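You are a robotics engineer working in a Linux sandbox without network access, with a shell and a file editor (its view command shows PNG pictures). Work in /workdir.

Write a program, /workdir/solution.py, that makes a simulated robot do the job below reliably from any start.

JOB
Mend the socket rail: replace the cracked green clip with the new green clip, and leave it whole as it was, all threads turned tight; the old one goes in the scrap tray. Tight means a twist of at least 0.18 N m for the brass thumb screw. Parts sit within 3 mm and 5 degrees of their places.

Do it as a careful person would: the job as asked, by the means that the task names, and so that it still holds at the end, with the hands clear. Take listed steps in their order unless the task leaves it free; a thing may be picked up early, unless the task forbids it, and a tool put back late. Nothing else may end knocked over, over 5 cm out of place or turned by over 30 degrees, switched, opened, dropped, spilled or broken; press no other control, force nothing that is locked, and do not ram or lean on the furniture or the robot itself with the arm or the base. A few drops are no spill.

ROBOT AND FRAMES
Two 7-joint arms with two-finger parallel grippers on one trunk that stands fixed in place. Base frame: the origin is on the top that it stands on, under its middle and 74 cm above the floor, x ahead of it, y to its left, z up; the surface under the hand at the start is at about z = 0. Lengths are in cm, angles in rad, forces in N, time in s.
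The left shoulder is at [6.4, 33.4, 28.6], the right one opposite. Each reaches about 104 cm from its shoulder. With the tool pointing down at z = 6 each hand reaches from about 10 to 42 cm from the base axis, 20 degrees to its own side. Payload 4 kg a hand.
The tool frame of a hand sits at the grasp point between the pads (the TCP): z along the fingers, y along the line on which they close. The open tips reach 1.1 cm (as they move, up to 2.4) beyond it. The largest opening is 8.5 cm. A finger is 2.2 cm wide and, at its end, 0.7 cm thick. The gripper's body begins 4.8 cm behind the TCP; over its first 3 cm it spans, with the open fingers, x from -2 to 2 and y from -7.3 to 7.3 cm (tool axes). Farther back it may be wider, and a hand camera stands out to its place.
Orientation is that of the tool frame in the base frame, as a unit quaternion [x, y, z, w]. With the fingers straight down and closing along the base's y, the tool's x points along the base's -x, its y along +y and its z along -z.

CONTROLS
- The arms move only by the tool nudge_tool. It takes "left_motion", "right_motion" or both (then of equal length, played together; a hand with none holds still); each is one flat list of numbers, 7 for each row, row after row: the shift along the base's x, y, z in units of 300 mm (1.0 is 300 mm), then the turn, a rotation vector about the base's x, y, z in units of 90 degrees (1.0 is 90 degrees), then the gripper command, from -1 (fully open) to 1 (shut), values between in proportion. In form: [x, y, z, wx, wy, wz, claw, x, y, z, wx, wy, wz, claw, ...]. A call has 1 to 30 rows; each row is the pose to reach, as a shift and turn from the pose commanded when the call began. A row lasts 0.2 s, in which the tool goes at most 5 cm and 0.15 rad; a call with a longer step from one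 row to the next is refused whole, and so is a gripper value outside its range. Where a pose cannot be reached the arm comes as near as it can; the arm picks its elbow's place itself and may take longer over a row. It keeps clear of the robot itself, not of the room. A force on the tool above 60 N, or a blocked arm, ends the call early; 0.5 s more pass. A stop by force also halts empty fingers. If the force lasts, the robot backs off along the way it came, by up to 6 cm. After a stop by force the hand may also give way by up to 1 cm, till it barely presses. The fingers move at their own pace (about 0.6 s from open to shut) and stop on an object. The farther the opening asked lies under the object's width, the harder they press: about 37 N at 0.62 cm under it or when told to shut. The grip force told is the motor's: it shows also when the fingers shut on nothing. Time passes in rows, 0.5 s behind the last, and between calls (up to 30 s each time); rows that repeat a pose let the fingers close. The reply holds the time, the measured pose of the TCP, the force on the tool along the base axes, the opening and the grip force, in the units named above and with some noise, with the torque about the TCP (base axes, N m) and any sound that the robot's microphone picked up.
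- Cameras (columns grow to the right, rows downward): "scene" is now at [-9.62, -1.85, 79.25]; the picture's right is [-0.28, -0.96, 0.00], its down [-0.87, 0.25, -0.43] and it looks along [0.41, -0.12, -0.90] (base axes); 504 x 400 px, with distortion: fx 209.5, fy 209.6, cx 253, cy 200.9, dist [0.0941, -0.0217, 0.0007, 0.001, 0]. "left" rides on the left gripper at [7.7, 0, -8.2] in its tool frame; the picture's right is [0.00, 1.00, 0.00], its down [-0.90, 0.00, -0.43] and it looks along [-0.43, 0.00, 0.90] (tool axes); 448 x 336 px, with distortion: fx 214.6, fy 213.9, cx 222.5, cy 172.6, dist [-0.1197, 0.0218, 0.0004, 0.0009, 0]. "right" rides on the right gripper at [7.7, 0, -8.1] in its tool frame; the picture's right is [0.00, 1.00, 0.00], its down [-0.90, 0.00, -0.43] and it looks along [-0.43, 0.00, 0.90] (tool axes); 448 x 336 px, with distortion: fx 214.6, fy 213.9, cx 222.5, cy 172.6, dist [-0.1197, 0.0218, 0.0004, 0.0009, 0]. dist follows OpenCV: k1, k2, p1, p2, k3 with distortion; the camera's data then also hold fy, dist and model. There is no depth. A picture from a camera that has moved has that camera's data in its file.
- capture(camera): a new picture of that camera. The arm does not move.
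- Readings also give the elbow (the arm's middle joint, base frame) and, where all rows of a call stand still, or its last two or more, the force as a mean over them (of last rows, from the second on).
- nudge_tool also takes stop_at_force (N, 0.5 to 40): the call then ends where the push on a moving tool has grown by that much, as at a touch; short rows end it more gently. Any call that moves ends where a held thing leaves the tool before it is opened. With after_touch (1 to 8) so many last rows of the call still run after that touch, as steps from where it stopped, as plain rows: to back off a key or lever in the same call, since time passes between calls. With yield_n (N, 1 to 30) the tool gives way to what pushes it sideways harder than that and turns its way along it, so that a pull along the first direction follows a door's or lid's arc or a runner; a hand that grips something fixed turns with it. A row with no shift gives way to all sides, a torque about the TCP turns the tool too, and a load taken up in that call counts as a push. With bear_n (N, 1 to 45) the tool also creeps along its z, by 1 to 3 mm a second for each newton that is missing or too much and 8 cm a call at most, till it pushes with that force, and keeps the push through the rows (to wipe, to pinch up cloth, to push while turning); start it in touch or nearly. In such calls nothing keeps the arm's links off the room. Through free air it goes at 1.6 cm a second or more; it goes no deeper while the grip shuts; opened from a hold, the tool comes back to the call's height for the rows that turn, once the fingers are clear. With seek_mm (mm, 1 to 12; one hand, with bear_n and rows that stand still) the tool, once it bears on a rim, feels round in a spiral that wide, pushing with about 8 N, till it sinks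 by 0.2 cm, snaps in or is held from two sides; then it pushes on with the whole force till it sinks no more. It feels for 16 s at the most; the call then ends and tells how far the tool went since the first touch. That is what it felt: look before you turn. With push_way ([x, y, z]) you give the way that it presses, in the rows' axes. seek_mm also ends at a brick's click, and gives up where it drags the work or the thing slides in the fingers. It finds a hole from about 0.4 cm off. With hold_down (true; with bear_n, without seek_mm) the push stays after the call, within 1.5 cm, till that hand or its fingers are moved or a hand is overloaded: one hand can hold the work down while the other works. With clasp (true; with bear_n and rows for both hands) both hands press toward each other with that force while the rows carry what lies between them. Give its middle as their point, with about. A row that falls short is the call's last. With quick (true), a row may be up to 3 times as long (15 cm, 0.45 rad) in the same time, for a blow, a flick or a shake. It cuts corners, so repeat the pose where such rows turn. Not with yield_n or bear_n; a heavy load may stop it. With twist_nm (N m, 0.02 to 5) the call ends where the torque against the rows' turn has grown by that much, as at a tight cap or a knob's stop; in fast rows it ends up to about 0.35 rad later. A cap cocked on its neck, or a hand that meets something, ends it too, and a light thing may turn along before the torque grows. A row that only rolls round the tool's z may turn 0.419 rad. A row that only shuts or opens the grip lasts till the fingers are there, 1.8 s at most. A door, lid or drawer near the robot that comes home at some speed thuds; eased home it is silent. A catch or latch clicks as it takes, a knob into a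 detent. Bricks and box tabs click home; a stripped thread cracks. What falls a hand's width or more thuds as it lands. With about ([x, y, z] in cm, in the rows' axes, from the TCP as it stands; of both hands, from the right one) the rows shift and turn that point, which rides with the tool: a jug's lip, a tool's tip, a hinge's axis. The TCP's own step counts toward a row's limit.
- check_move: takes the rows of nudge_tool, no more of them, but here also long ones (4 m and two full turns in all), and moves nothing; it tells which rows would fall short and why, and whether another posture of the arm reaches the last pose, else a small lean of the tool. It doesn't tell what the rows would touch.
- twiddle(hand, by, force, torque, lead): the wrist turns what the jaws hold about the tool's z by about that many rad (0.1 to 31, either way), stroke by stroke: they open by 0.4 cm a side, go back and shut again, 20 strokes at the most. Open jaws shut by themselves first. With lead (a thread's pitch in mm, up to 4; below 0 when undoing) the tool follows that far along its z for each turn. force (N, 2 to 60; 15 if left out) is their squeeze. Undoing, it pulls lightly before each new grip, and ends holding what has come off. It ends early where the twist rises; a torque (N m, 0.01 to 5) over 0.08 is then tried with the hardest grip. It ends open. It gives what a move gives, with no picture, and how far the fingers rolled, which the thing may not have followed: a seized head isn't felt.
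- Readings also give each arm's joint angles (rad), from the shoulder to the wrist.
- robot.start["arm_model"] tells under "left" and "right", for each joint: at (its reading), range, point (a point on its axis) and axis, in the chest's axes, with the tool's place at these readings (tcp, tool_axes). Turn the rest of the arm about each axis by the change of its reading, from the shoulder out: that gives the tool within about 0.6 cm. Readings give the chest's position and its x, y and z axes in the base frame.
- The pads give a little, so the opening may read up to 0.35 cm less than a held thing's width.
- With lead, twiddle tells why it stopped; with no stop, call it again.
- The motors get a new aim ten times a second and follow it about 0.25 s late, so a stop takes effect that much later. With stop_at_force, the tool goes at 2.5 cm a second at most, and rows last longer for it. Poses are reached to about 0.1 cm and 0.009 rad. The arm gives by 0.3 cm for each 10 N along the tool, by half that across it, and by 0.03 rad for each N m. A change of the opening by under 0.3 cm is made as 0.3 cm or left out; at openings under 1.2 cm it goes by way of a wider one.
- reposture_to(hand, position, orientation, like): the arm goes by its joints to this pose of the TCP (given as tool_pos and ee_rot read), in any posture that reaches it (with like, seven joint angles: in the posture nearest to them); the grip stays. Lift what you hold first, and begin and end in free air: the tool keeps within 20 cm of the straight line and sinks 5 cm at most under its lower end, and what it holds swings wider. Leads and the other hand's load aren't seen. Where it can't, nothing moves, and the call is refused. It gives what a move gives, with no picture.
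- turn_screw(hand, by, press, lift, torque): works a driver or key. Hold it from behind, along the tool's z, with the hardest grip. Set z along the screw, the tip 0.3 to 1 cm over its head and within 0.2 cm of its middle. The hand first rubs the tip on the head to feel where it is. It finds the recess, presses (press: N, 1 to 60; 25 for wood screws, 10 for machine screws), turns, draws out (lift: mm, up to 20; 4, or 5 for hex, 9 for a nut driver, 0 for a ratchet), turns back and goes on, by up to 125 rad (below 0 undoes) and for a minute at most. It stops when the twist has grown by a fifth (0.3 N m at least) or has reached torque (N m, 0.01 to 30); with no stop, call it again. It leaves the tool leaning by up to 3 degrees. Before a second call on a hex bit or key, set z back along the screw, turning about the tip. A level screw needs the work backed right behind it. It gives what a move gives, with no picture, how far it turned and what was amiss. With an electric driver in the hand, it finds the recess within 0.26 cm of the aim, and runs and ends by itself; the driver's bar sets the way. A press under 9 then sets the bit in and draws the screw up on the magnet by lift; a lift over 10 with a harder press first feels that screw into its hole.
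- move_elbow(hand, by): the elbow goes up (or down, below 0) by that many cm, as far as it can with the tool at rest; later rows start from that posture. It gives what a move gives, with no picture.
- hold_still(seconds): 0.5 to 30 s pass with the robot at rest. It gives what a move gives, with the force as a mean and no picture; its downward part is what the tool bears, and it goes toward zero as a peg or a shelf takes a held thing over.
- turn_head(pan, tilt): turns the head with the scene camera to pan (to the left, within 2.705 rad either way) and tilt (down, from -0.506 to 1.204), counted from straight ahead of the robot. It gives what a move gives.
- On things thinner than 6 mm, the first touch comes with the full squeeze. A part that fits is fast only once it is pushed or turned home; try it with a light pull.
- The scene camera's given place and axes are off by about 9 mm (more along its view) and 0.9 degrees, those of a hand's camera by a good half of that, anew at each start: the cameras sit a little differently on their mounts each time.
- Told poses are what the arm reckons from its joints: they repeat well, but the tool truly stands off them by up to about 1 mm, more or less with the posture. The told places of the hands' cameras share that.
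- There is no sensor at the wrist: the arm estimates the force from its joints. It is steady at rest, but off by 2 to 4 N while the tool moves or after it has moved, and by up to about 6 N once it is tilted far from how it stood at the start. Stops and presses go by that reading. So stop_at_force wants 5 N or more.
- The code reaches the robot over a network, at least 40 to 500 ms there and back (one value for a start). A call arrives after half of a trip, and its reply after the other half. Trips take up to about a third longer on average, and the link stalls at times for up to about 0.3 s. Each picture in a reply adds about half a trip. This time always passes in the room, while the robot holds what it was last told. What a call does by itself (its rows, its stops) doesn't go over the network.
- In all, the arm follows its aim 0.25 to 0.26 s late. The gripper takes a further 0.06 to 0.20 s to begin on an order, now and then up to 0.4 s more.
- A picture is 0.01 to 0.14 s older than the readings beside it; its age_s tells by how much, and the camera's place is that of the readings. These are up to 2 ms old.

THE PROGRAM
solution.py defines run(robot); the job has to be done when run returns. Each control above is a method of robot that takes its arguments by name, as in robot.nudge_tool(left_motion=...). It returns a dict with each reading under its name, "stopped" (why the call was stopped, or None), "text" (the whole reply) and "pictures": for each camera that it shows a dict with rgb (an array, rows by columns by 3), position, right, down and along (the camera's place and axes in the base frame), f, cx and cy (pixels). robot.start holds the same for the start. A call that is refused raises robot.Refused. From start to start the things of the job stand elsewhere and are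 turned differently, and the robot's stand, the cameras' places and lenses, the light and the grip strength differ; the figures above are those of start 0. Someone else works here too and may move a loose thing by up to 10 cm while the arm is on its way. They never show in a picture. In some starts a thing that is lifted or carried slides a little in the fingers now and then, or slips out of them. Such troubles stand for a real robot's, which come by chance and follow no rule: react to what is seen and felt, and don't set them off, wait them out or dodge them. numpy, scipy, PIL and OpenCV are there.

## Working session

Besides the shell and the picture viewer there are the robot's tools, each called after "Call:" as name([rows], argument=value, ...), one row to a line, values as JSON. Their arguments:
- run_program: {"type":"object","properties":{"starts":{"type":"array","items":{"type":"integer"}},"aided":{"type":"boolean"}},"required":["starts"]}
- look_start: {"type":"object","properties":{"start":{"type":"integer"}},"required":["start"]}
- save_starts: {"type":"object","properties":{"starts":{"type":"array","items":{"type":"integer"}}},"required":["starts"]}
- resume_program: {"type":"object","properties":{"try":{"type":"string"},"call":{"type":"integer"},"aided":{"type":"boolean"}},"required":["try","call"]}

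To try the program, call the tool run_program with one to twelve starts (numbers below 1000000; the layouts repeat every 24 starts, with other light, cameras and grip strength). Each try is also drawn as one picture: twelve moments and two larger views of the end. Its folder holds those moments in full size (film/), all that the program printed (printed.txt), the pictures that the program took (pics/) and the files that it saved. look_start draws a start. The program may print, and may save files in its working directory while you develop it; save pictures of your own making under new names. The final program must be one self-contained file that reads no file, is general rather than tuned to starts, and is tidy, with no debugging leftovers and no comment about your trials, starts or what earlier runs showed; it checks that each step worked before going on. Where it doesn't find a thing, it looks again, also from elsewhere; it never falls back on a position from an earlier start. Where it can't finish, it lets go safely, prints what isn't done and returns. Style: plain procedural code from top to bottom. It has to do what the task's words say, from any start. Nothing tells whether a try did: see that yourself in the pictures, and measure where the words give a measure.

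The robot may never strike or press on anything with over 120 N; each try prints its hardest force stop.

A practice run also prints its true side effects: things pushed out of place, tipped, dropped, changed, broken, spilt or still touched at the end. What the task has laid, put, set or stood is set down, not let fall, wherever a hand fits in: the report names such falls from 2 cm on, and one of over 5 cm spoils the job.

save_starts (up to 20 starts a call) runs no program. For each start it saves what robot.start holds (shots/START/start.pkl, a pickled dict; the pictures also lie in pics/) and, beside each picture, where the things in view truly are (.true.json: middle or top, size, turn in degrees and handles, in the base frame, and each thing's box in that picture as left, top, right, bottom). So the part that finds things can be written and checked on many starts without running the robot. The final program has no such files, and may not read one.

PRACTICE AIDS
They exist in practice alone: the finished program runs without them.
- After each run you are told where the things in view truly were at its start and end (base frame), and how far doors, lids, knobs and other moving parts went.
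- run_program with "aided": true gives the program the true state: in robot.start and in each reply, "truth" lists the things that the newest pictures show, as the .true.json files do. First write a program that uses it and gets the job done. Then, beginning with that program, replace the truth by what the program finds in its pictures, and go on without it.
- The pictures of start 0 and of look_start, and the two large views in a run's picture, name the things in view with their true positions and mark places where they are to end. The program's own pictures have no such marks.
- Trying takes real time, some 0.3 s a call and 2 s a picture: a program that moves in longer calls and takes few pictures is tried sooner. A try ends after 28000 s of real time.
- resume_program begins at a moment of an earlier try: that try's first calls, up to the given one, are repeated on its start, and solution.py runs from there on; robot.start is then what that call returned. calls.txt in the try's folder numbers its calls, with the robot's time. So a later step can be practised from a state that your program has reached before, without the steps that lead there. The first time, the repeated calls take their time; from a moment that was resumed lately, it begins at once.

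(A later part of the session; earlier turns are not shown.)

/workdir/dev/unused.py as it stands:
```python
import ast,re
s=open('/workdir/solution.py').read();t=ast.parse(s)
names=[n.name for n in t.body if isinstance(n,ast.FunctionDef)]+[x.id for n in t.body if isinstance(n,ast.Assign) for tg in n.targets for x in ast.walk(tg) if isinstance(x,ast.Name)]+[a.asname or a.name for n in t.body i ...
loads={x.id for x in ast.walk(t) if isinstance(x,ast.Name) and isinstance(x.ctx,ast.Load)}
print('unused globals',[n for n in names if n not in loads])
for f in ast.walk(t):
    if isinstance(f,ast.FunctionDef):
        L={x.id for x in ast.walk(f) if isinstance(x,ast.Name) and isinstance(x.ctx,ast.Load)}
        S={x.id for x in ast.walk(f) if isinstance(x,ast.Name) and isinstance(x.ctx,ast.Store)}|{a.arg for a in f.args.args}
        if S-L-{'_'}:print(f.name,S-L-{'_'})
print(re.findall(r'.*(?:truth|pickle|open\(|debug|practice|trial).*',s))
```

```bash
cd /workdir && cat src/a_base.py src/e_job.py
```

```text
"""Mend the socket rail: swap the cracked green clip for the new one and put all the rest back as it was.

Lengths are in cm and angles in rad. A pose is a 4 x 4 matrix, in the base frame unless said otherwise.
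A thing's own frame sits at the middle of its foot; the board's x runs along the rail to its open end.
`w` is what the program knows of the world: the last readings, and where each thing is and what carries it.
"""
from itertools import product
from types import SimpleNamespace

import cv2
import numpy as np
from numpy.linalg import inv, norm
from scipy.ndimage import map_coordinates
from scipy.optimize import least_squares
from scipy.sparse.csgraph import dijkstra
from scipy.spatial import ConvexHull
from scipy.spatial.transform import Rotation


# ---------------------------------------------------------------- geometry

def pose(x=0, y=0, z=0, yaw=0, pitch=0, roll=0):
    """A pose, or an array of poses if any argument is an array."""
    values = np.stack(np.broadcast_arrays(x, y, z, yaw, pitch, roll), -1)
    flat = values.reshape(-1, 6)
    poses = np.tile(np.eye(4), (len(flat), 1, 1))
    poses[:, :3, :3] = Rotation.from_euler('ZYX', flat[:, 3:]).as_matrix()
    poses[:, :3, 3] = flat[:, :3]
    return poses.reshape(values.shape[:-1] + (4, 4))


def apply(place, points):
    return np.asarray(points, float) @ np.swapaxes(place[..., :3, :3], -1, -2) + place[..., None, :3, 3]


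def yaw_of(place):
    return np.arctan2(place[1, 0], place[0, 0])


def lean_of(place):
    return np.arccos(np.clip(place[..., 2, 2], -1, 1))


def apart(a, b):
    """The distance and the angle between poses."""
    cosine = (np.sum(a[..., :3, :3] * b[..., :3, :3], (-1, -2)) - 1) / 2
    return norm(a[..., :3, 3] - b[..., :3, 3], axis=-1), np.arccos(np.clip(cosine, -1, 1))


def near(a, b, distance, angle):
    far, turned = apart(a, b)
    return (far < distance) & (turned < angle)


def grid(*axes):
    return np.array(list(product(*axes)), float)


def box(length, width, height, foot=np.eye(4), skin=0.0):
    """A solid: its middle, its half sizes, its corners, and a skin that the robot keeps out of."""
    half = np.array([length, width, height]) / 2
    middle = foot @ pose(z=height / 2)
    return SimpleNamespace(middle=middle, half=half, skin=skin, corners=apply(middle, grid(*[(-1, 1)] * 3) * half))


def drum(diameter, height, foot=np.eye(4)):
    solid = box(0, 0, height, foot)
    angle, level = grid(np.arange(24) * np.pi / 12, (0, height)).T
    solid.half[:2] = diameter / 2
    solid.corners = apply(foot, np.c_[np.cos(angle) * diameter / 2, np.sin(angle) * diameter / 2, level])
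    return solid


def rod(start, end, radius):
    x, y, z = np.subtract(end, start)
    return box(0, 0, norm([x, y, z]), pose(*start, np.arctan2(y, x), np.arctan2(np.hypot(x, y), z)), radius)


# ---------------------------------------------------------------- the things and the robot

BOARD_TOP = 2.2
RAIL_TOP = 0.9
CLIP_TOP = 1.6
HOLE = 8.5
SEATS = {'red': -16.1, 'white': -12.29, 'yellow': -8.48, 'cracked': -4.67, 'orange': -0.86, 'blue': 2.95, 'stop': 7.4}
RETURNS = {'new': SEATS['cracked'], 'orange': SEATS['orange'], 'blue': SEATS['blue']}
SOCKETS = {'red': 1.8, 'white': 1.9, 'yellow': 2.0, 'green': 2.2, 'orange': 2.5, 'blue': 2.7}
CLIPS = ('red', 'white', 'yellow', 'cracked', 'orange', 'blue', 'new')
PARTS = (*CLIPS, 'stop', 'green socket')
TOPS = {'table': 0, 'board': BOARD_TOP, 'tray': 0.4, **dict.fromkeys(CLIPS, CLIP_TOP)}
ENTRY = 9.7  # where a clip stands just clear of the rail's tip
HANGS = {'stop': 0.6, 'green socket': 1.2}  # how far the screw sinks when its stop is lifted; the stud's length
THREAD = 31  # how far the screw turns in its thread
TIGHT = 0.32  # N m; well over the twist that the job asks for, since the wrist only estimates it
TITLES = {'board': 'board', 'stop': 'end stop', 'screw': 'thumb screw', 'tray': 'scrap tray',
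          'green socket': 'green socket', **{name: name + ' clip' for name in CLIPS}}
SCREW_IN_STOP = pose(HOLE - SEATS['stop'])
SHEET = pose(roll=np.radians(64)) @ pose(y=14.85)

# The first solid of a shape is the one that is looked for in pictures; of a socket, that is its dark mouth.
SHAPES = {
    'board': [box(39, 8.4, BOARD_TOP), box(25.1, 2, RAIL_TOP, pose(-5.45, 0, BOARD_TOP)),
              box(1.5, 5, 1.6, pose(-18.75, 0, BOARD_TOP))],
    'hole': [drum(0.66, 0.01)],
    'stop': [box(5, 3.4, CLIP_TOP)],
    'screw': [drum(2.6, 1.6, pose(z=2.8)), drum(1.2, 0.6, pose(z=2.2)), drum(0.6, 2.2)],
    'tray': [box(12.4, 9.4, 0.1, pose(z=2.5), skin=-np.inf)] + [box(13, 0.4, 2.6, pose(y=y), 0.4) for y in (-4.8, 4.8)]
            + [box(0.4, 10, 2.6, pose(x), 0.4) for x in (-6.3, 6.3)],
    'leaflet': [box(42, 29.7, 0.1, SHEET, skin=1.5), box(42, 17, 1, pose(y=8.5), skin=1.5),
                box(30, 8, 18, pose(y=13), skin=1.5)],
    **{name: [box(3.8, 3.4, CLIP_TOP), drum(0.9, 1.2, pose(z=CLIP_TOP))] for name in CLIPS},
    **{name + ' socket': [drum(size - 0.6, 0.01, pose(z=3.6)), drum(size, 3.6)] for name, size in SOCKETS.items()},
}

HANDS = ('left', 'right')
OTHER = {'left': 'right', 'right': 'left'}
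SHOULDER = {'left': np.array([6, 33, 28.57]), 'right': np.array([6, -33, 28.57])}
WRIST_SENSE = {'left': 1, 'right': -1}  # the way the last joint turns about the tool's z
UPPER_ARM, FOREARM, WRIST = 42.08, 31.43, 30.95
WIDE_OPEN = 8.5
SLACK = 1.3  # how much wider than a thing the fingers open
SQUEEZE = 0.9  # how much narrower than a thing they are told to close
DOWN = pose(roll=np.pi)
HOVER = pose(z=-6)  # from a grasp to the pose from which the hand looks before it
HEAD = rod((-16, 0, 74), (-16, 0, 84), 10)
MAST = np.linspace((1.6, 0, 11), (-17, 0, 72), 5)
TRUNK = [drum(9.2, 9), box(19.5, 7, 4, pose(-1.5, 0, 8), skin=0.5)]
TRUNK += [rod(low, high, 2.5) for low, high in zip(MAST, MAST[1:])]
TRUNK += [rod(top * (1, 1, 0), top, 4.8) for top in SHOULDER.values()]
TRUNK += [rod(top - (0, 0, 2), top, 7) for top in SHOULDER.values()]


def where(w, name):
    if name == 'table':
        return np.eye(4)
    if name in HANDS:
        place = pose(*w.told[name + '_tool_pos'])
        place[:3, :3] = Rotation.from_quat(w.told[name + '_ee_rot']).as_matrix()
        return place
    return where(w, w.on[name]) @ w.at[name]


def note(w, name, place, on=None):
    """Remember where a thing is, and with `on` what carries it from now on."""
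    w.on[name] = on or w.on.get(name, 'table')
    w.at[name] = inv(where(w, w.on[name])) @ place


def imagine(w, name, on, at):
    """The world as it would be if a thing were at a pose on a carrier."""
    return SimpleNamespace(**vars(w) | {'on': w.on | {name: on}, 'at': w.at | {name: at}})


def rides(w, name, carrier):
    return name == carrier or (name in w.on and rides(w, w.on[name], carrier))


def riders(w, carrier):
    return [name for name in w.on if rides(w, name, carrier)]


def on_rail(w, along):
    return where(w, 'board') @ pose(along, 0, BOARD_TOP)


def along_rail(w, name):
    return (inv(where(w, 'board')) @ where(w, name))[0, 3]


def engaged(w, name):
    """Whether the rail holds a clip or the end stop, so that it can only slide."""
    return name in (*CLIPS, 'stop') and w.on.get(name) == 'board' and along_rail(w, name) < 7.9


def toppled(w, name):
    return lean_of(where(w, name)) > 0.25


def corners(w, name):
    return apply(where(w, name), np.vstack([solid.corners for solid in SHAPES[name]]))


def finger_reach(opening):
    """How far the finger tips stand out beyond the TCP."""
    return np.sqrt(5.715 ** 2 - (opening / 2 - 0.71) ** 2) - 3.645


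def arm_solids(w, hand):
    tool, elbow = where(w, hand), w.told[hand + '_elbow']
    wrist, palm, camera, left, right, tips = apply(tool, [(0, 0, -WRIST), (0, 0, -8), (6, 0, -13), (0, -4.5, -5),
                                                          (0, 4.5, -5), (0, 0, -3)])
    return [rod(SHOULDER[hand], elbow, 6.5), rod(elbow, wrist, 6), rod(wrist, palm, 4.6), rod(palm, camera, 4.6),
            rod(left, right, 3.5), rod(palm, tips, 5.5)]


# ---------------------------------------------------------------- the steps of the job

def find_board(w, view):
    guess = spot(w, view, 'board', pose(30, 0, 0, -np.pi / 2), 65)
    board, support = (None, 0) if guess is None else fit(w, view, 'board', guess, 1.0)
    if support < 0.6:
        return False
    lane = grid(np.arange(3, 17, 0.5), (-1, 0, 1), [BOARD_TOP + 1])
    boards = board @ pose(yaw=np.array([0, np.pi]))
    bare = sample(tint(view, 'wood'), project(view, apply(boards, lane))).mean(1)
    note(w, 'board', boards[bare.argmax()])
    for name, along in [*SEATS.items(), ('hole', HOLE)]:
        note(w, name, on_rail(w, along), 'board')
    for clip, colour in zip(SEATS, SOCKETS):
        note(w, colour + ' socket', where(w, clip) @ pose(z=CLIP_TOP), clip)
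    note(w, 'screw', on_rail(w, HOLE) @ pose(z=-HANGS['stop']), 'stop')
    return True


def survey(w):
    """Find everything, first roughly from the head and then closely, and calibrate the cameras."""
    open_views = {hand: [new_view(w, hand, w.told['pictures'][hand])] for hand in HANDS}
    for hand in HANDS:
        glide(w, hand, pose(z=max(34 - where(w, hand)[2, 3], 0)) @ where(w, hand), 3)
    pan, tilt = w.told['head pan, tilt']
    for turn in (0, 0.4, -0.4, 0.9, -0.9):
        if turn:
            w.told = w.robot.turn_head(pan=pan + turn, tilt=tilt)
        view = capture(w, 'scene')
        if ('board' in w.on or find_board(w, view)) and see(w, view, 'leaflet', 50):
            break
    else:
        raise RuntimeError('the board or the leaflet beside it is nowhere to be seen')
    for name in ('tray', 'new'):
        see(w, view, name, 70)

    # There is a wall behind the leaflet; whichever way it runs, all that is known so far is on this side of it.
    angles = yaw_of(where(w, 'leaflet')) + np.pi / 2 + np.linspace(-0.5, 0.5, 7)
    w.wall_normals = np.c_[np.cos(angles), np.sin(angles)]
    robot = TRUNK + arm_solids(w, 'left') + arm_solids(w, 'right')
    w.wall_offsets = np.vstack([corners(w, name)[:, :2] @ w.wall_normals.T for name in w.on]
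                               + [solid.corners[:, :2] @ w.wall_normals.T + solid.skin for solid in robot]).max(0) + 2

    rough = where(w, 'board')
    for hand in sorted(HANDS, key=lambda hand: -norm(rough[:2, 3] - SHOULDER[hand][:2])):
        for skip in (0, 5, 10, 15):
            visit(w, rough[:2, 3], 20, [hand], skip)
            open_views[hand].append(capture(w, hand))
            if calibrate(w, hand, open_views[hand]):
                break
        else:
            raise RuntimeError(f'the {hand} camera does not make out its fingers')
    search(w, 'board')
    correction = where(w, 'board') @ inv(rough)
    if near(where(w, 'board'), rough, 5, 0.1):
        w.trim['scene'] = inv(view.eye) @ correction @ view.eye
        for name in {'leaflet', 'tray', 'new'} & set(w.on):
            note(w, name, correction @ where(w, name))
    for name in ('tray', 'new'):
        search(w, name)


def fetch_new_clip(w):
    """Stand the new clip beside the rail's open end, where it can be given the socket and be put on the rail."""
    places, distance = free_places(w, 'new', on_rail(w, ENTRY)[:3, 3])
    extra = distance / 6 + norm(places[:, :3, 3] - where(w, 'new')[:3, 3], axis=1) / 15
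    for name, up in (('new', pose()), ('green socket', pose(z=CLIP_TOP))):
        costs = effort(w, name, np.r_[[on_rail(w, ENTRY)], places] @ up)
        extra = extra + (costs[..., :1] + costs[..., 1:]).min((0, 1))
    carry(w, 'new', 'table', lambda: places, extra)


def wind_wrist(w, hand, angle):
    """Roll the upright tool until the wrist stands at that angle from the middle of its range."""
    tool, by = where(w, hand), angle - WRIST_SENSE[hand] * w.told[hand + '_joint angles'][6]
    follow(w, hand, pose(*tool[:3, 3], yaw_of(tool) - np.linspace(0, by, int(abs(by) / 0.12) + 2)) @ DOWN)
    raise_elbow(w, hand)


def twiddle(w, hand, by, **limit):
    """Turn the screw between the fingers by an angle, or until a stop. Gives how far it went, and what stopped it."""
    way, turned = float(np.sign(by)), 0
    for _ in range(12):
        if w.told[hand + '_grip_force'] < 5:
            wind_wrist(w, hand, -1.5 * way)
        w.told = w.robot.twiddle(hand=hand, by=way * min(abs(by) - turned, 12), lead=way, force=25, **limit)
        w.jaws[hand] = max(w.told[hand + '_gripper_width'] - SQUEEZE * (w.told[hand + '_grip_force'] > 5), 0)
        if w.jaws[hand] == 0:
            raise RuntimeError('the thumb screw has got out of the fingers')
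        turned += abs(w.told['fingers rolled'])
        if w.told['stopped'] or turned > abs(by) - 0.5:
            break
    return turned, w.told['stopped'] or ''


def unscrew(w, grip):
    """Turn the screw out of its thread. It is free, and stays held, once a light pull leaves the board behind."""
    hand = grip.hand
    for by in (THREAD + 2, 8, 8, 8):
        if 'come off' in twiddle(w, hand, -2)[1] or 'come off' in twiddle(w, hand, -by, torque=TIGHT / 2)[1]:
            return
        start = where(w, hand)
        set_jaws(w, hand, grip.width - SQUEEZE)
        glide(w, hand, pose(z=0.55) @ start, 0.1)
        if holding(w, grip) and w.told[hand + '_ft_force'][2] > -4.7:
            return
        glide(w, hand, start, 0.1)
    raise RuntimeError('the thumb screw does not come out')


def draw_board_back(w, grip):
    """If the board has been pushed out of its place, draw it back by the screw that sits in it."""
    shift = (w.hole_at_first - where(w, 'hole'))[:2, 3]
    if norm(shift) > 0.35:
        set_jaws(w, grip.hand, grip.width - SQUEEZE)
        start = where(w, grip.hand)
        glide(w, grip.hand, pose(*shift) @ start, 0.15, stop_at_force=15)
        note(w, 'board', pose(*(where(w, grip.hand) - start)[:2, 3]) @ where(w, 'board'))
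        set_jaws(w, grip.hand, grip.width + SLACK)


def screw_in(w, grip):
    """Start the screw and turn it in. True if it ran the length of its thread and then stands firm against a twist."""
    follow(w, grip.hand, where(w, grip.hand) @ pose(z=0.15, yaw=np.linspace(0.1, 1, 10)))
    total, _ = twiddle(w, grip.hand, 2)
    draw_board_back(w, grip)
    for _ in range(4):
        turned, reason = twiddle(w, grip.hand, max(1.4 * THREAD - total, 1), torque=TIGHT)
        total += turned
        if 'torque' not in reason:
            break
        if turned < 0.3:
            return total > 0.75 * THREAD
    return False


def take_screw(w, along):
    grip = take(w, 'screw', lambda: [on_rail(w, along)])
    if grip is None:
        raise RuntimeError('the thumb screw is out of reach')
    return grip


def push_screw(w, hand, along):
    """Slide the end stop along the rail by the held screw, whose tip hangs just over the board, and lower the tip."""
    tool = where(w, hand)
    target = pose(*on_rail(w, along)[:2, 3], tool[2, 3], yaw_of(tool)) @ DOWN
    if not glide(w, hand, target, 0.4, stop_at_force=12):
        target = where(w, hand)
    glide(w, hand, pose(z=-0.4) @ target, 0.1)


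def leave_screw(w, grip, depth=0.0):
    """Let go of the screw, which stands in the end stop, and unwind the wrist."""
    along = along_rail(w, grip.hand)
    note(w, 'stop', on_rail(w, along) @ inv(SCREW_IN_STOP))
    note(w, 'screw', on_rail(w, along) @ pose(z=-depth), 'stop')
    withdraw(w, grip.hand, grip.width)
    wind_wrist(w, grip.hand, 0)


def undo_screw(w):
    """Undo the screw and, without taking it out of the end stop, draw the stop off the rail by it."""
    for _ in range(3):
        grip = take_screw(w, HOLE + 3)
        unscrew(w, grip)
        if engaged(w, 'stop'):
            note(w, 'board', pose(*(where(w, 'screw') - where(w, 'hole'))[:2, 3]) @ where(w, 'board'))
            w.hole_at_first = where(w, 'hole')
        push_screw(w, grip.hand, HOLE + 3)
        leave_screw(w, grip)
        see(w, search(w, 'board'), 'stop', 6)
        if along_rail(w, 'stop') > ENTRY:
            return
    raise RuntimeError('the end stop does not come off the rail')


def set_stop_aside(w):
    places, distance = free_places(w, 'stop', on_rail(w, 17)[:3, 3])
    crowding = np.maximum(11 - norm(places[:, :3, 3] - where(w, 'new')[:3, 3], axis=1), 0)
    carry(w, 'stop', 'table', lambda: places, distance / 8 + crowding)


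def slide_clips_off(w):
    slide(w, 'blue', 18.3)
    slide(w, 'orange', 14.3)
    slide(w, 'cracked', ENTRY)


def move_socket(w):
    carry(w, 'green socket', 'new', lambda: [where(w, 'new') @ pose(z=CLIP_TOP)])


def scrap_old_clip(w):
    carry(w, 'cracked', 'tray', lambda: where(w, 'tray') @ pose(z=TOPS['tray'], yaw=np.arange(12) * np.pi / 6))


def slide_clips_on(w):
    carry(w, 'new', 'board', lambda: [on_rail(w, ENTRY)])
    if w.on['green socket'] != 'new':
        move_socket(w)
    for name, along in RETURNS.items():
        slide(w, name, along)


def refit_stop(w):
    """Stand the end stop behind the rail. If the screw leans in it, lifting the stop once more sets it upright."""
    for _ in range(3):
        hand = carry(w, 'stop', 'board', lambda: [on_rail(w, 12.6)])
        if look(w, hand, 'screw') and norm((w.at['screw'] - SCREW_IN_STOP)[:2, 3]) < 0.35:
            return


def tighten_screw(w):
    """Push the end stop home by its screw, and turn the screw into its hole until it is tight."""
    for _ in range(3):
        grip = take_screw(w, HOLE)
        glide(w, grip.hand, pose(z=0.3) @ where(w, grip.hand))
        push_screw(w, grip.hand, HOLE)
        if screw_in(w, grip):
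            leave_screw(w, grip, HANGS['stop'])
            return
        unscrew(w, grip)
        push_screw(w, grip.hand, HOLE + 5)
        leave_screw(w, grip)
        refit_stop(w)
    raise RuntimeError('the thumb screw does not take its thread')


def check_rail(w):
    """Look over the rail. A clip that its neighbours now hide counts as where it was seen when it went on."""
    view = search(w, 'board')
    for name, along in (*RETURNS.items(), ('screw', HOLE)):
        see(w, view, name)
        if norm((where(w, name) - on_rail(w, along))[:2, 3]) > 0.7:
            raise RuntimeError(f'the {TITLES[name]} is not in its place')


def clear_hands(w):
    for hand in HANDS:
        park(w, hand)


def let_go(w):
    """Set down whatever a hand still holds, right where it is, and lift the hand off it."""
    for hand in HANDS:
        if w.told[hand + '_grip_force'] > 8:
            glide(w, hand, pose(z=2.2 - where(w, hand)[2, 3]) @ where(w, hand), 0.3, stop_at_force=7)
        if where(w, hand)[2, 3] < 9:
            withdraw(w, hand, w.told[hand + '_gripper_width'])


STEPS = [('find the things', survey), ('undo the thumb screw', undo_screw), ('set the end stop aside', set_stop_aside),
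         ('slide the clips off', slide_clips_off), ('fetch the new clip', fetch_new_clip),
         ('move the socket to the new clip', move_socket), ('scrap the cracked clip', scrap_old_clip),
         ('slide the clips on', slide_clips_on), ('put the end stop back', refit_stop),
         ('tighten the thumb screw', tighten_screw), ('check the rail', check_rail),
         ('take the hands clear', clear_hands)]


def run(robot):
    w = SimpleNamespace(robot=robot, told=robot.start, on={}, at={}, jaws=dict.fromkeys(HANDS, WIDE_OPEN),
                        parked=dict.fromkeys(HANDS, False), trim=dict.fromkeys(HANDS + ('scene',), np.eye(4)))
    for number, (_, step) in enumerate(STEPS):
        try:
            step(w)
        except (RuntimeError, robot.Refused) as trouble:
            print(f'Stopped because {trouble}. Not done:', '; '.join(title for title, _ in STEPS[number:]))
            let_go(w)
            return
    print('The socket rail is mended.')
```

```bash
cd /workdir && cat src/[a-e]_*.py > solution.py && python -m py_compile solution.py && awk 'length>120' solution.py; python dev/unused.py; cp solution.py dev/solution_043.py; wc -l solution.py; ls runs | tail -5
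```

```text
unused globals []
[]
1381 solution.py
039_start511
040_start500
041_start500
042_start500
043_start500
```

Call:
run_program(starts=[512,513,514,515,516,517,518,519,520,521,522,523])

```text
start 512: the program ran to its end; ended at 962 s after 308 calls; force stops 0; side effects: none; picture: runs/044_start512/film.png
truly, at the start (base frame, cm): socket rail board middle [30.0, 39.8, 1.9], turned -90.0 degrees; red clip middle [30.2, 55.9, 3.6], turned -90.0 degrees; red-banded socket middle [30.2, 55.9, 5.6], turned -90.0 degrees; white clip middle [30.1, 52.1, 3.6], turned -90.0 degrees; white-banded socket middle [30.1, 52.1, 5.6], turned -90.0 degrees; yellow clip middle [30.1, 48.3, 3.6], turned -90.0 degrees; yellow-banded socket middle [30.1, 48.3, 5.6], turned -90.0 degrees; green clip middle [5.9, 43.8, 1.4], turned -110.0 degrees; green-banded socket middle [30.1, 44.4, 5.6], turned -90.0 degrees; orange clip middle [30.0, 40.6, 3.6], turned -90.0 degrees; orange-banded socket middle [30.0, 40.6, 5.6], turned -90.0 degrees; blue clip middle [30.0, 36.8, 3.6], turned -90.0 degrees; blue-banded socket middle [30.0, 36.8, 5.6], turned -90.0 degrees; end stop middle [30.0, 32.4, 3.0], turned -90.0 degrees; brass thumb screw middle [29.9, 31.3, 3.8], turned -90.0 degrees; cracked green clip middle [30.1, 44.4, 3.6], turned -90.0 degrees
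truly, at the end (base frame, cm): socket rail board middle [29.9, 39.7, 1.9], turned -91.0 degrees; red clip middle [30.1, 55.8, 3.6], turned -91.0 degrees; red-banded socket middle [30.1, 55.8, 5.6], turned -91.0 degrees; white clip middle [30.1, 52.0, 3.6], turned -91.0 degrees; white-banded socket middle [30.1, 51.9, 5.6], turned -90.0 degrees; yellow clip middle [30.0, 48.2, 3.6], turned -91.0 degrees; yellow-banded socket middle [30.1, 48.1, 5.6], turned -91.0 degrees; green clip middle [29.9, 44.4, 3.6], turned -91.0 degrees; green-banded socket middle [30.0, 44.3, 5.6], turned -99.0 degrees; orange clip middle [29.9, 40.6, 3.6], turned -91.0 degrees; orange-banded socket middle [29.9, 40.6, 5.6], turned -91.0 degrees; blue clip middle [29.9, 36.8, 3.6], turned -91.0 degrees; blue-banded socket middle [29.8, 36.8, 5.6], turned -90.0 degrees; end stop middle [29.8, 32.3, 3.0], turned -91.0 degrees; brass thumb screw middle [29.8, 31.2, 3.8], turned 110.0 degrees; cracked green clip middle [15.0, -13.2, 1.8], turned 30.0 degrees
The socket rail is mended.

start 513: the program ran to its end; ended at 884 s after 279 calls; force stops 0; side effects: none; picture: runs/044_start513/film.png
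truly, at the start (base frame, cm): socket rail board middle [43.7, 34.0, 1.9], turned -129.0 degrees; red clip middle [53.9, 46.5, 3.6], turned -129.0 degrees; red-banded socket middle [53.9, 46.5, 5.6], turned -129.0 degrees; white clip middle [51.5, 43.5, 3.6], turned -129.0 degrees; white-banded socket middle [51.5, 43.5, 5.6], turned -129.0 degrees; yellow clip middle [49.1, 40.6, 3.6], turned -129.0 degrees; yellow-banded socket middle [49.1, 40.6, 5.6], turned -129.0 degrees; green clip middle [35.7, 48.2, 1.4], turned -137.0 degrees; green-banded socket middle [46.7, 37.6, 5.6], turned -129.0 degrees; orange clip middle [44.3, 34.7, 3.6], turned -129.0 degrees; orange-banded socket middle [44.3, 34.7, 5.6], turned -129.0 degrees; blue clip middle [41.9, 31.7, 3.6], turned -129.0 degrees; blue-banded socket middle [41.9, 31.7, 5.6], turned -129.0 degrees; end stop middle [39.0, 28.3, 3.0], turned -129.0 degrees; brass thumb screw middle [38.4, 27.4, 3.8], turned -129.0 degrees; cracked green clip middle [46.7, 37.6, 3.6], turned -129.0 degrees
truly, at the end (base frame, cm): socket rail board middle [43.6, 34.1, 1.9], turned -129.0 degrees; red clip middle [53.7, 46.5, 3.6], turned -129.0 degrees; red-banded socket middle [53.8, 46.5, 5.6], turned -127.0 degrees; white clip middle [51.3, 43.5, 3.6], turned -130.0 degrees; white-banded socket middle [51.2, 43.5, 5.6], turned -126.0 degrees; yellow clip middle [48.8, 40.6, 3.6], turned -130.0 degrees; yellow-banded socket middle [48.8, 40.6, 5.6], turned -128.0 degrees; green clip middle [46.4, 37.6, 3.6], turned -129.0 degrees; green-banded socket middle [46.4, 37.6, 5.6], turned -130.0 degrees; orange clip middle [44.0, 34.7, 3.6], turned -129.0 degrees; orange-banded socket middle [43.9, 34.7, 5.6], turned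 -129.0 degrees; blue clip middle [41.6, 31.7, 3.6], turned -129.0 degrees; blue-banded socket middle [41.5, 31.7, 5.6], turned -131.0 degrees; end stop middle [38.8, 28.3, 3.0], turned -129.0 degrees; brass thumb screw middle [38.2, 27.6, 3.8], turned -24.0 degrees; cracked green clip middle [17.0, 16.1, 1.8], turned -45.0 degrees
The socket rail is mended.

start 514: the program ran to its end; ended at 843 s after 306 calls; force stops 0; side effects: none; picture: runs/044_start514/film.png
truly, at the start (base frame, cm): socket rail board middle [30.8, -28.1, 1.9], turned -29.0 degrees; red clip middle [16.7, -20.3, 3.6], turned -29.0 degrees; red-banded socket middle [16.7, -20.3, 5.6], turned -29.0 degrees; white clip middle [20.1, -22.1, 3.6], turned -29.0 degrees; white-banded socket middle [20.1, -22.1, 5.6], turned -29.0 degrees; yellow clip middle [23.4, -24.0, 3.6], turned -29.0 degrees; yellow-banded socket middle [23.4, -24.0, 5.6], turned -29.0 degrees; green clip middle [1.9, -19.6, 1.4], turned -38.0 degrees; green-banded socket middle [26.7, -25.8, 5.6], turned -29.0 degrees; orange clip middle [30.1, -27.6, 3.6], turned -29.0 degrees; orange-banded socket middle [30.1, -27.6, 5.6], turned -29.0 degrees; blue clip middle [33.4, -29.5, 3.6], turned -29.0 degrees; blue-banded socket middle [33.4, -29.5, 5.6], turned -29.0 degrees; end stop middle [37.3, -31.6, 3.0], turned -29.0 degrees; brass thumb screw middle [38.3, -32.2, 3.8], turned -29.0 degrees; cracked green clip middle [26.7, -25.8, 3.6], turned -29.0 degrees
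truly, at the end (base frame, cm): socket rail board middle [30.7, -27.9, 1.9], turned -29.0 degrees; red clip middle [16.7, -20.0, 3.6], turned -29.0 degrees; red-banded socket middle [16.6, -20.1, 5.6], turned -29.0 degrees; white clip middle [20.0, -21.9, 3.6], turned -29.0 degrees; white-banded socket middle [20.0, -21.9, 5.6], turned -29.0 degrees; yellow clip middle [23.3, -23.8, 3.6], turned -29.0 degrees; yellow-banded socket middle [23.3, -23.8, 5.6], turned -29.0 degrees; green clip middle [26.7, -25.7, 3.6], turned -29.0 degrees; green-banded socket middle [26.6, -25.6, 5.6], turned -27.0 degrees; orange clip middle [30.0, -27.5, 3.6], turned -29.0 degrees; orange-banded socket middle [30.0, -27.5, 5.6], turned -28.0 degrees; blue-banded socket middle [33.3, -29.4, 5.6], turned -28.0 degrees; end stop middle [37.2, -31.5, 3.0], turned -29.0 degrees; brass thumb screw middle [38.2, -32.0, 3.8], turned 106.0 degrees; cracked green clip middle [48.7, -55.1, 1.8], turned -45.0 degrees; scrap tray top [48.4, -54.8, 0.4], turned -45.0 degrees
The socket rail is mended.

start 515: the program ran to its end; ended at 965 s after 293 calls; force stops 0; side effects: none; picture: runs/044_start515/film.png
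truly, at the start (base frame, cm): socket rail board middle [28.9, -18.9, 1.9], turned -65.0 degrees; red clip middle [22.2, -4.3, 3.6], turned -65.0 degrees; red-banded socket middle [22.2, -4.3, 5.6], turned -65.0 degrees; white clip middle [23.8, -7.7, 3.6], turned -65.0 degrees; white-banded socket middle [23.8, -7.7, 5.6], turned -65.0 degrees; yellow clip middle [25.4, -11.2, 3.6], turned -65.0 degrees; yellow-banded socket middle [25.4, -11.2, 5.6], turned -65.0 degrees; green clip middle [-8.0, -17.2, 1.4], turned -72.0 degrees; green-banded socket middle [27.0, -14.7, 5.6], turned -65.0 degrees; orange clip middle [28.6, -18.1, 3.6], turned -65.0 degrees; orange-banded socket middle [28.6, -18.1, 5.6], turned -65.0 degrees; blue clip middle [30.2, -21.6, 3.6], turned -65.0 degrees; blue-banded socket middle [30.2, -21.6, 5.6], turned -65.0 degrees; end stop middle [32.0, -25.6, 3.0], turned -65.0 degrees; brass thumb screw middle [32.5, -26.6, 3.8], turned -65.0 degrees; cracked green clip middle [27.0, -14.7, 3.6], turned -65.0 degrees
truly, at the end (base frame, cm): socket rail board middle [29.1, -18.8, 1.9], turned -65.0 degrees; red clip middle [22.4, -4.2, 3.6], turned -65.0 degrees; red-banded socket middle [22.4, -4.2, 5.6], turned -65.0 degrees; white clip middle [24.0, -7.7, 3.6], turned -65.0 degrees; white-banded socket middle [24.0, -7.7, 5.6], turned -65.0 degrees; yellow clip middle [25.6, -11.1, 3.6], turned -65.0 degrees; yellow-banded socket middle [25.5, -11.1, 5.6], turned -65.0 degrees; green clip middle [27.2, -14.5, 3.6], turned -65.0 degrees; green-banded socket middle [27.2, -14.5, 5.6], turned -63.0 degrees; orange clip middle [28.8, -18.0, 3.6], turned -65.0 degrees; orange-banded socket middle [28.9, -18.0, 5.6], turned -65.0 degrees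; blue clip middle [30.4, -21.4, 3.6], turned -65.0 degrees; blue-banded socket middle [30.5, -21.4, 5.6], turned -65.0 degrees; end stop middle [32.3, -25.6, 3.0], turned -65.0 degrees; brass thumb screw middle [32.7, -26.5, 3.8], turned 54.0 degrees; cracked green clip middle [41.4, -48.0, 1.8], turned -45.0 degrees
The socket rail is mended.

start 516: the program ran to its end; ended at 865 s after 299 calls; force stops 0; side effects: none; picture: runs/044_start516/film.png
truly, at the start (base frame, cm): socket rail board middle [27.7, -26.8, 1.9], turned -76.0 degrees; red clip middle [23.8, -11.2, 3.6], turned -76.0 degrees; red-banded socket middle [23.8, -11.2, 5.6], turned -76.0 degrees; white clip middle [24.7, -14.8, 3.6], turned -76.0 degrees; white-banded socket middle [24.7, -14.8, 5.6], turned -76.0 degrees; yellow clip middle [25.6, -18.5, 3.6], turned -76.0 degrees; yellow-banded socket middle [25.6, -18.5, 5.6], turned -76.0 degrees; green clip middle [6.4, -9.0, 1.4], turned -67.0 degrees; green-banded socket middle [26.6, -22.2, 5.6], turned -76.0 degrees; orange clip middle [27.5, -25.9, 3.6], turned -76.0 degrees; orange-banded socket middle [27.5, -25.9, 5.6], turned -76.0 degrees; blue clip middle [28.5, -29.6, 3.6], turned -76.0 degrees; blue-banded socket middle [28.5, -29.6, 5.6], turned -76.0 degrees; end stop middle [29.6, -33.9, 3.0], turned -76.0 degrees; brass thumb screw middle [29.8, -35.0, 3.8], turned -76.0 degrees; cracked green clip middle [26.6, -22.2, 3.6], turned -76.0 degrees
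truly, at the end (base frame, cm): socket rail board middle [27.6, -26.8, 1.9], turned -77.0 degrees; red clip middle [23.8, -11.2, 3.6], turned -76.0 degrees; red-banded socket middle [23.8, -11.2, 5.6], turned -77.0 degrees; white clip middle [24.7, -14.9, 3.6], turned -76.0 degrees; white-banded socket middle [24.7, -14.9, 5.6], turned -76.0 degrees; yellow clip middle [25.6, -18.6, 3.6], turned -76.0 degrees; yellow-banded socket middle [25.6, -18.6, 5.6], turned -76.0 degrees; green clip middle [26.5, -22.4, 3.6], turned -77.0 degrees; green-banded socket middle [26.6, -22.5, 5.6], turned -75.0 degrees; orange clip middle [27.4, -26.1, 3.6], turned -77.0 degrees; orange-banded socket middle [27.4, -26.1, 5.6], turned -76.0 degrees; blue clip middle [28.3, -29.8, 3.6], turned -77.0 degrees; blue-banded socket middle [28.3, -29.8, 5.6], turned -77.0 degrees; end stop middle [29.3, -34.1, 3.0], turned -77.0 degrees; brass thumb screw middle [29.5, -35.1, 3.8], turned 72.0 degrees; scrap tray middle [48.4, -54.8, 1.3], turned -45.0 degrees
Stopped because 42.356462634510805 is not a number from -40 to 40. Not done: tighten the thumb screw; check the rail; take the hands clear

start 517: the program ran to its end; ended at 747 s after 256 calls; force stops 0; side effects: none; picture: runs/044_start517/film.png
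truly, at the start (base frame, cm): socket rail board middle [35.3, 30.0, 1.9], turned -120.0 degrees; red clip middle [43.3, 44.1, 3.6], turned -120.0 degrees; red-banded socket middle [43.3, 44.1, 5.6], turned -120.0 degrees; white clip middle [41.4, 40.7, 3.6], turned -120.0 degrees; white-banded socket middle [41.4, 40.7, 5.6], turned -120.0 degrees; yellow clip middle [39.5, 37.4, 3.6], turned -120.0 degrees; yellow-banded socket middle [39.5, 37.4, 5.6], turned -120.0 degrees; green clip middle [22.6, 43.7, 1.4], turned -90.0 degrees; green-banded socket middle [37.6, 34.1, 5.6], turned -120.0 degrees; orange clip middle [35.8, 30.8, 3.6], turned -120.0 degrees; orange-banded socket middle [35.8, 30.8, 5.6], turned -120.0 degrees; blue clip middle [33.9, 27.5, 3.6], turned -120.0 degrees; blue-banded socket middle [33.9, 27.5, 5.6], turned -120.0 degrees; end stop middle [31.7, 23.6, 3.0], turned -120.0 degrees; brass thumb screw middle [31.2, 22.7, 3.8], turned -120.0 degrees; cracked green clip middle [37.6, 34.1, 3.6], turned -120.0 degrees
truly, at the end (base frame, cm): socket rail board middle [35.3, 29.9, 1.9], turned -121.0 degrees; red clip middle [43.5, 43.7, 3.6], turned -121.0 degrees; red-banded socket middle [43.6, 43.7, 5.6], turned -120.0 degrees; white clip middle [41.6, 40.4, 3.6], turned -121.0 degrees; white-banded socket middle [41.6, 40.4, 5.6], turned -120.0 degrees; yellow clip middle [39.7, 37.1, 3.6], turned -121.0 degrees; yellow-banded socket middle [39.7, 37.1, 5.6], turned -119.0 degrees; green clip middle [37.7, 33.8, 3.6], turned -121.0 degrees; green-banded socket middle [37.8, 33.9, 5.6], turned -122.0 degrees; orange clip middle [35.8, 30.6, 3.6], turned -120.0 degrees; orange-banded socket middle [35.9, 30.6, 5.6], turned -122.0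 degrees; blue clip middle [33.8, 27.3, 3.6], turned -120.0 degrees; blue-banded socket middle [33.9, 27.3, 5.6], turned -120.0 degrees; end stop middle [31.6, 23.5, 3.0], turned -120.0 degrees; brass thumb screw middle [31.0, 22.6, 3.8], turned 29.0 degrees; cracked green clip middle [14.4, 10.0, 1.8], turned -73.0 degrees
The socket rail is mended.

start 518: the program ran to its end; ended at 846 s after 289 calls; force stops 0; side effects: none; picture: runs/044_start518/film.png
truly, at the start (base frame, cm): socket rail board middle [26.2, 20.0, 1.9], turned -115.0 degrees; red clip middle [32.9, 34.6, 3.6], turned -115.0 degrees; red-banded socket middle [32.9, 34.6, 5.6], turned -115.0 degrees; white clip middle [31.3, 31.1, 3.6], turned -115.0 degrees; white-banded socket middle [31.3, 31.1, 5.6], turned -115.0 degrees; yellow clip middle [29.7, 27.7, 3.6], turned -115.0 degrees; yellow-banded socket middle [29.7, 27.7, 5.6], turned -115.0 degrees; green-banded socket middle [28.1, 24.2, 5.6], turned -115.0 degrees; orange clip middle [26.5, 20.8, 3.6], turned -115.0 degrees; orange-banded socket middle [26.5, 20.8, 5.6], turned -115.0 degrees; blue clip middle [24.9, 17.3, 3.6], turned -115.0 degrees; blue-banded socket middle [24.9, 17.3, 5.6], turned -115.0 degrees; end stop middle [23.1, 13.3, 3.0], turned -115.0 degrees; brass thumb screw middle [22.6, 12.3, 3.8], turned -115.0 degrees; cracked green clip middle [28.1, 24.2, 3.6], turned -115.0 degrees; scrap tray top [15.5, -13.0, 0.4], turned -90.0 degrees
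truly, at the end (base frame, cm): socket rail board middle [26.2, 20.0, 1.9], turned -115.0 degrees; red clip middle [33.0, 34.6, 3.6], turned -115.0 degrees; red-banded socket middle [32.9, 34.6, 5.6], turned -115.0 degrees; white clip middle [31.3, 31.1, 3.6], turned -115.0 degrees; white-banded socket middle [31.3, 31.1, 5.6], turned -115.0 degrees; yellow clip middle [29.7, 27.7, 3.6], turned -115.0 degrees; yellow-banded socket middle [29.7, 27.7, 5.6], turned -115.0 degrees; green clip middle [28.1, 24.2, 3.6], turned -115.0 degrees; green-banded socket middle [28.1, 24.2, 5.6], turned -115.0 degrees; orange clip middle [26.5, 20.8, 3.6], turned -115.0 degrees; orange-banded socket middle [26.6, 20.8, 5.6], turned -115.0 degrees; blue clip middle [24.9, 17.3, 3.6], turned -115.0 degrees; blue-banded socket middle [24.9, 17.3, 5.6], turned -115.0 degrees; end stop middle [23.0, 13.3, 3.0], turned -114.0 degrees; brass thumb screw middle [22.5, 12.3, 3.8], turned 42.0 degrees; cracked green clip middle [14.9, -12.7, 1.8], turned -29.0 degrees
The socket rail is mended.

start 519: the program ran to its end; ended at 807 s after 275 calls; force stops 0; side effects: none; picture: runs/044_start519/film.png
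truly, at the start (base frame, cm): socket rail board middle [23.3, 12.4, 1.9], turned -98.0 degrees; red clip middle [25.5, 28.4, 3.6], turned -98.0 degrees; red-banded socket middle [25.5, 28.4, 5.6], turned -98.0 degrees; white clip middle [25.0, 24.6, 3.6], turned -98.0 degrees; white-banded socket middle [25.0, 24.6, 5.6], turned -98.0 degrees; yellow clip middle [24.5, 20.8, 3.6], turned -98.0 degrees; yellow-banded socket middle [24.5, 20.8, 5.6], turned -98.0 degrees; green clip middle [8.5, 10.0, 1.4], turned -85.0 degrees; green-banded socket middle [23.9, 17.1, 5.6], turned -98.0 degrees; orange clip middle [23.4, 13.3, 3.6], turned -98.0 degrees; orange-banded socket middle [23.4, 13.3, 5.6], turned -98.0 degrees; blue clip middle [22.9, 9.5, 3.6], turned -98.0 degrees; blue-banded socket middle [22.9, 9.5, 5.6], turned -98.0 degrees; end stop middle [22.2, 5.1, 3.0], turned -98.0 degrees; brass thumb screw middle [22.1, 4.0, 3.8], turned -98.0 degrees; cracked green clip middle [23.9, 17.1, 3.6], turned -98.0 degrees
truly, at the end (base frame, cm): socket rail board middle [23.3, 12.4, 1.9], turned -98.0 degrees; red clip middle [25.5, 28.3, 3.6], turned -98.0 degrees; red-banded socket middle [25.5, 28.3, 5.6], turned -98.0 degrees; white clip middle [25.0, 24.5, 3.6], turned -98.0 degrees; white-banded socket middle [25.0, 24.5, 5.6], turned -98.0 degrees; yellow clip middle [24.5, 20.8, 3.6], turned -98.0 degrees; yellow-banded socket middle [24.5, 20.8, 5.6], turned -98.0 degrees; green clip middle [24.0, 17.0, 3.6], turned -98.0 degrees; green-banded socket middle [24.0, 17.0, 5.6], turned -98.0 degrees; orange clip middle [23.4, 13.2, 3.6], turned -98.0 degrees; orange-banded socket middle [23.4, 13.2, 5.6], turned -99.0 degrees; blue clip middle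 [22.9, 9.4, 3.6], turned -98.0 degrees; blue-banded socket middle [23.0, 9.4, 5.6], turned -98.0 degrees; end stop middle [22.3, 4.9, 3.0], turned -97.0 degrees; brass thumb screw middle [22.1, 3.9, 3.8], turned 80.0 degrees; cracked green clip middle [16.1, -16.6, 1.8], turned -14.0 degrees
The socket rail is mended.

start 520: the program ran to its end; ended at 853 s after 267 calls; force stops 0; side effects: none; picture: runs/044_start520/film.png
truly, at the start (base frame, cm): socket rail board middle [42.0, 34.4, 1.9], turned -133.0 degrees; red clip middle [52.9, 46.2, 3.6], turned -133.0 degrees; red-banded socket middle [52.9, 46.2, 5.6], turned -133.0 degrees; white clip middle [50.3, 43.4, 3.6], turned -133.0 degrees; white-banded socket middle [50.3, 43.4, 5.6], turned -133.0 degrees; yellow clip middle [47.7, 40.6, 3.6], turned -133.0 degrees; yellow-banded socket middle [47.7, 40.6, 5.6], turned -133.0 degrees; green clip middle [33.6, 51.3, 1.4], turned -142.0 degrees; green-banded socket middle [45.1, 37.8, 5.6], turned -133.0 degrees; orange clip middle [42.5, 35.0, 3.6], turned -133.0 degrees; orange-banded socket middle [42.5, 35.0, 5.6], turned -133.0 degrees; blue clip middle [40.0, 32.2, 3.6], turned -133.0 degrees; blue-banded socket middle [40.0, 32.2, 5.6], turned -133.0 degrees; end stop middle [36.9, 28.9, 3.0], turned -133.0 degrees; brass thumb screw middle [36.2, 28.1, 3.8], turned -133.0 degrees; cracked green clip middle [45.1, 37.8, 3.6], turned -133.0 degrees
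truly, at the end (base frame, cm): socket rail board middle [41.9, 34.3, 1.9], turned -133.0 degrees; red clip middle [52.8, 46.2, 3.6], turned -133.0 degrees; red-banded socket middle [52.7, 46.2, 5.6], turned -133.0 degrees; white clip middle [50.2, 43.3, 3.6], turned -133.0 degrees; white-banded socket middle [50.2, 43.3, 5.6], turned -133.0 degrees; yellow clip middle [47.6, 40.6, 3.6], turned -133.0 degrees; yellow-banded socket middle [47.6, 40.5, 5.6], turned -133.0 degrees; green clip middle [45.0, 37.8, 3.6], turned -133.0 degrees; green-banded socket middle [45.0, 37.8, 5.6], turned -133.0 degrees; orange clip middle [42.4, 35.0, 3.6], turned -133.0 degrees; orange-banded socket middle [42.4, 35.0, 5.6], turned -135.0 degrees; blue clip middle [39.9, 32.2, 3.6], turned -133.0 degrees; blue-banded socket middle [39.9, 32.1, 5.6], turned -134.0 degrees; end stop middle [36.9, 28.9, 3.0], turned -133.0 degrees; brass thumb screw middle [36.1, 28.1, 3.8], turned -20.0 degrees; cracked green clip middle [17.7, 19.0, 1.8], turned -143.0 degrees
The socket rail is mended.

start 521: the program ran to its end; ended at 817 s after 262 calls; force stops 0; side effects: none; picture: runs/044_start521/film.png
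truly, at the start (base frame, cm): socket rail board middle [27.6, -26.2, 1.9], turned -14.0 degrees; red clip middle [11.9, -22.4, 3.6], turned -14.0 degrees; red-banded socket middle [11.9, -22.4, 5.6], turned -14.0 degrees; white clip middle [15.6, -23.3, 3.6], turned -14.0 degrees; white-banded socket middle [15.6, -23.3, 5.6], turned -14.0 degrees; yellow clip middle [19.3, -24.2, 3.6], turned -14.0 degrees; yellow-banded socket middle [19.3, -24.2, 5.6], turned -14.0 degrees; green clip middle [-1.3, -11.5, 1.4], turned -32.0 degrees; green-banded socket middle [23.0, -25.1, 5.6], turned -14.0 degrees; orange clip middle [26.7, -26.0, 3.6], turned -14.0 degrees; orange-banded socket middle [26.7, -26.0, 5.6], turned -14.0 degrees; blue clip middle [30.4, -26.9, 3.6], turned -14.0 degrees; blue-banded socket middle [30.4, -26.9, 5.6], turned -14.0 degrees; end stop middle [34.8, -28.0, 3.0], turned -14.0 degrees; brass thumb screw middle [35.8, -28.2, 3.8], turned -14.0 degrees; cracked green clip middle [23.0, -25.1, 3.6], turned -14.0 degrees
truly, at the end (base frame, cm): socket rail board middle [27.5, -26.3, 1.9], turned -14.0 degrees; red clip middle [11.9, -22.5, 3.6], turned -14.0 degrees; red-banded socket middle [11.9, -22.5, 5.6], turned -14.0 degrees; white clip middle [15.6, -23.4, 3.6], turned -14.0 degrees; white-banded socket middle [15.6, -23.4, 5.6], turned -14.0 degrees; yellow clip middle [19.3, -24.3, 3.6], turned -14.0 degrees; yellow-banded socket middle [19.3, -24.3, 5.6], turned -14.0 degrees; green clip middle [23.0, -25.3, 3.6], turned -14.0 degrees; green-banded socket middle [23.0, -25.3, 5.6], turned -15.0 degrees; orange clip middle [26.7, -26.2, 3.6], turned -14.0 degrees; orange-banded socket middle [26.7, -26.2, 5.6], turned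 -14.0 degrees; blue clip middle [30.4, -27.1, 3.6], turned -14.0 degrees; blue-banded socket middle [30.4, -27.0, 5.6], turned -14.0 degrees; end stop middle [34.7, -28.2, 3.0], turned -14.0 degrees; brass thumb screw middle [35.7, -28.4, 3.8], turned 114.0 degrees; cracked green clip middle [48.7, -55.0, 1.8], turned -45.0 degrees
The socket rail is mended.

start 522: the program ran to its end; ended at 942 s after 329 calls; force stops 0; side effects: none; picture: runs/044_start522/film.png
truly, at the start (base frame, cm): socket rail board middle [25.6, 24.8, 1.9], turned -119.0 degrees; red clip middle [33.3, 38.9, 3.6], turned -119.0 degrees; red-banded socket middle [33.3, 38.9, 5.6], turned -119.0 degrees; white clip middle [31.5, 35.6, 3.6], turned -119.0 degrees; white-banded socket middle [31.5, 35.6, 5.6], turned -119.0 degrees; yellow clip middle [29.6, 32.3, 3.6], turned -119.0 degrees; yellow-banded socket middle [29.6, 32.3, 5.6], turned -119.0 degrees; green clip middle [21.9, 50.8, 1.4], turned -64.0 degrees; green-banded socket middle [27.8, 28.9, 5.6], turned -119.0 degrees; orange clip middle [26.0, 25.6, 3.6], turned -119.0 degrees; orange-banded socket middle [26.0, 25.6, 5.6], turned -119.0 degrees; blue clip middle [24.1, 22.3, 3.6], turned -119.0 degrees; blue-banded socket middle [24.1, 22.3, 5.6], turned -119.0 degrees; end stop middle [22.0, 18.4, 3.0], turned -119.0 degrees; brass thumb screw middle [21.5, 17.4, 3.8], turned -119.0 degrees; cracked green clip middle [27.8, 28.9, 3.6], turned -119.0 degrees
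truly, at the end (base frame, cm): socket rail board middle [25.5, 24.8, 1.9], turned -119.0 degrees; red clip middle [33.3, 38.9, 3.6], turned -119.0 degrees; red-banded socket middle [33.3, 38.9, 5.6], turned -118.0 degrees; white clip middle [31.4, 35.6, 3.6], turned -119.0 degrees; white-banded socket middle [31.4, 35.6, 5.6], turned -118.0 degrees; yellow clip middle [29.6, 32.3, 3.6], turned -119.0 degrees; yellow-banded socket middle [29.6, 32.3, 5.6], turned -119.0 degrees; green clip middle [27.7, 29.0, 3.6], turned -119.0 degrees; green-banded socket middle [27.7, 29.0, 5.6], turned -117.0 degrees; orange clip middle [25.9, 25.6, 3.6], turned -119.0 degrees; orange-banded socket middle [25.9, 25.6, 5.6], turned -118.0 degrees; blue clip middle [24.1, 22.3, 3.6], turned -119.0 degrees; blue-banded socket middle [24.0, 22.4, 5.6], turned -118.0 degrees; end stop middle [21.9, 18.4, 3.0], turned -119.0 degrees; brass thumb screw middle [21.4, 17.4, 3.8], turned 54.0 degrees; cracked green clip middle [15.3, -13.0, 1.8], turned -30.0 degrees
The socket rail is mended.

start 523: the program ran to its end; ended at 1039 s after 358 calls; force stops 0; side effects: none; picture: runs/044_start523/film.png
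truly, at the start (base frame, cm): socket rail board middle [22.5, -32.8, 1.9], turned -41.0 degrees; red clip middle [10.4, -22.3, 3.6], turned -41.0 degrees; red-banded socket middle [10.4, -22.3, 5.6], turned -41.0 degrees; white clip middle [13.3, -24.8, 3.6], turned -41.0 degrees; white-banded socket middle [13.3, -24.8, 5.6], turned -41.0 degrees; yellow clip middle [16.1, -27.3, 3.6], turned -41.0 degrees; yellow-banded socket middle [16.1, -27.3, 5.6], turned -41.0 degrees; green clip middle [-3.5, -14.6, 1.4], turned -69.0 degrees; green-banded socket middle [19.0, -29.8, 5.6], turned -41.0 degrees; orange clip middle [21.9, -32.3, 3.6], turned -41.0 degrees; orange-banded socket middle [21.9, -32.3, 5.6], turned -41.0 degrees; blue clip middle [24.8, -34.8, 3.6], turned -41.0 degrees; blue-banded socket middle [24.8, -34.8, 5.6], turned -41.0 degrees; end stop middle [28.1, -37.7, 3.0], turned -41.0 degrees; brass thumb screw middle [28.9, -38.4, 3.8], turned -41.0 degrees; cracked green clip middle [19.0, -29.8, 3.6], turned -41.0 degrees
truly, at the end (base frame, cm): socket rail board middle [22.7, -32.6, 1.9], turned -41.0 degrees; red clip middle [10.5, -22.1, 3.6], turned -41.0 degrees; red-banded socket middle [10.5, -22.0, 5.6], turned -38.0 degrees; white clip middle [13.4, -24.5, 3.6], turned -41.0 degrees; white-banded socket middle [13.3, -24.5, 5.6], turned -41.0 degrees; yellow clip middle [16.3, -27.0, 3.6], turned -41.0 degrees; yellow-banded socket middle [16.3, -26.9, 5.6], turned -41.0 degrees; green clip middle [19.2, -29.5, 3.6], turned -41.0 degrees; green-banded socket middle [19.2, -29.4, 5.6], turned -37.0 degrees; orange clip middle [22.0, -31.9, 3.6], turned -41.0 degrees; orange-banded socket middle [22.0, -31.9, 5.6], turned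 -38.0 degrees; blue clip middle [24.9, -34.5, 3.6], turned -41.0 degrees; blue-banded socket middle [24.9, -34.5, 5.6], turned -40.0 degrees; end stop middle [28.2, -37.5, 3.0], turned -42.0 degrees; brass thumb screw middle [29.1, -38.1, 3.8], turned 101.0 degrees; cracked green clip middle [48.4, -54.3, 1.8], turned 74.0 degrees
The socket rail is mended.
```

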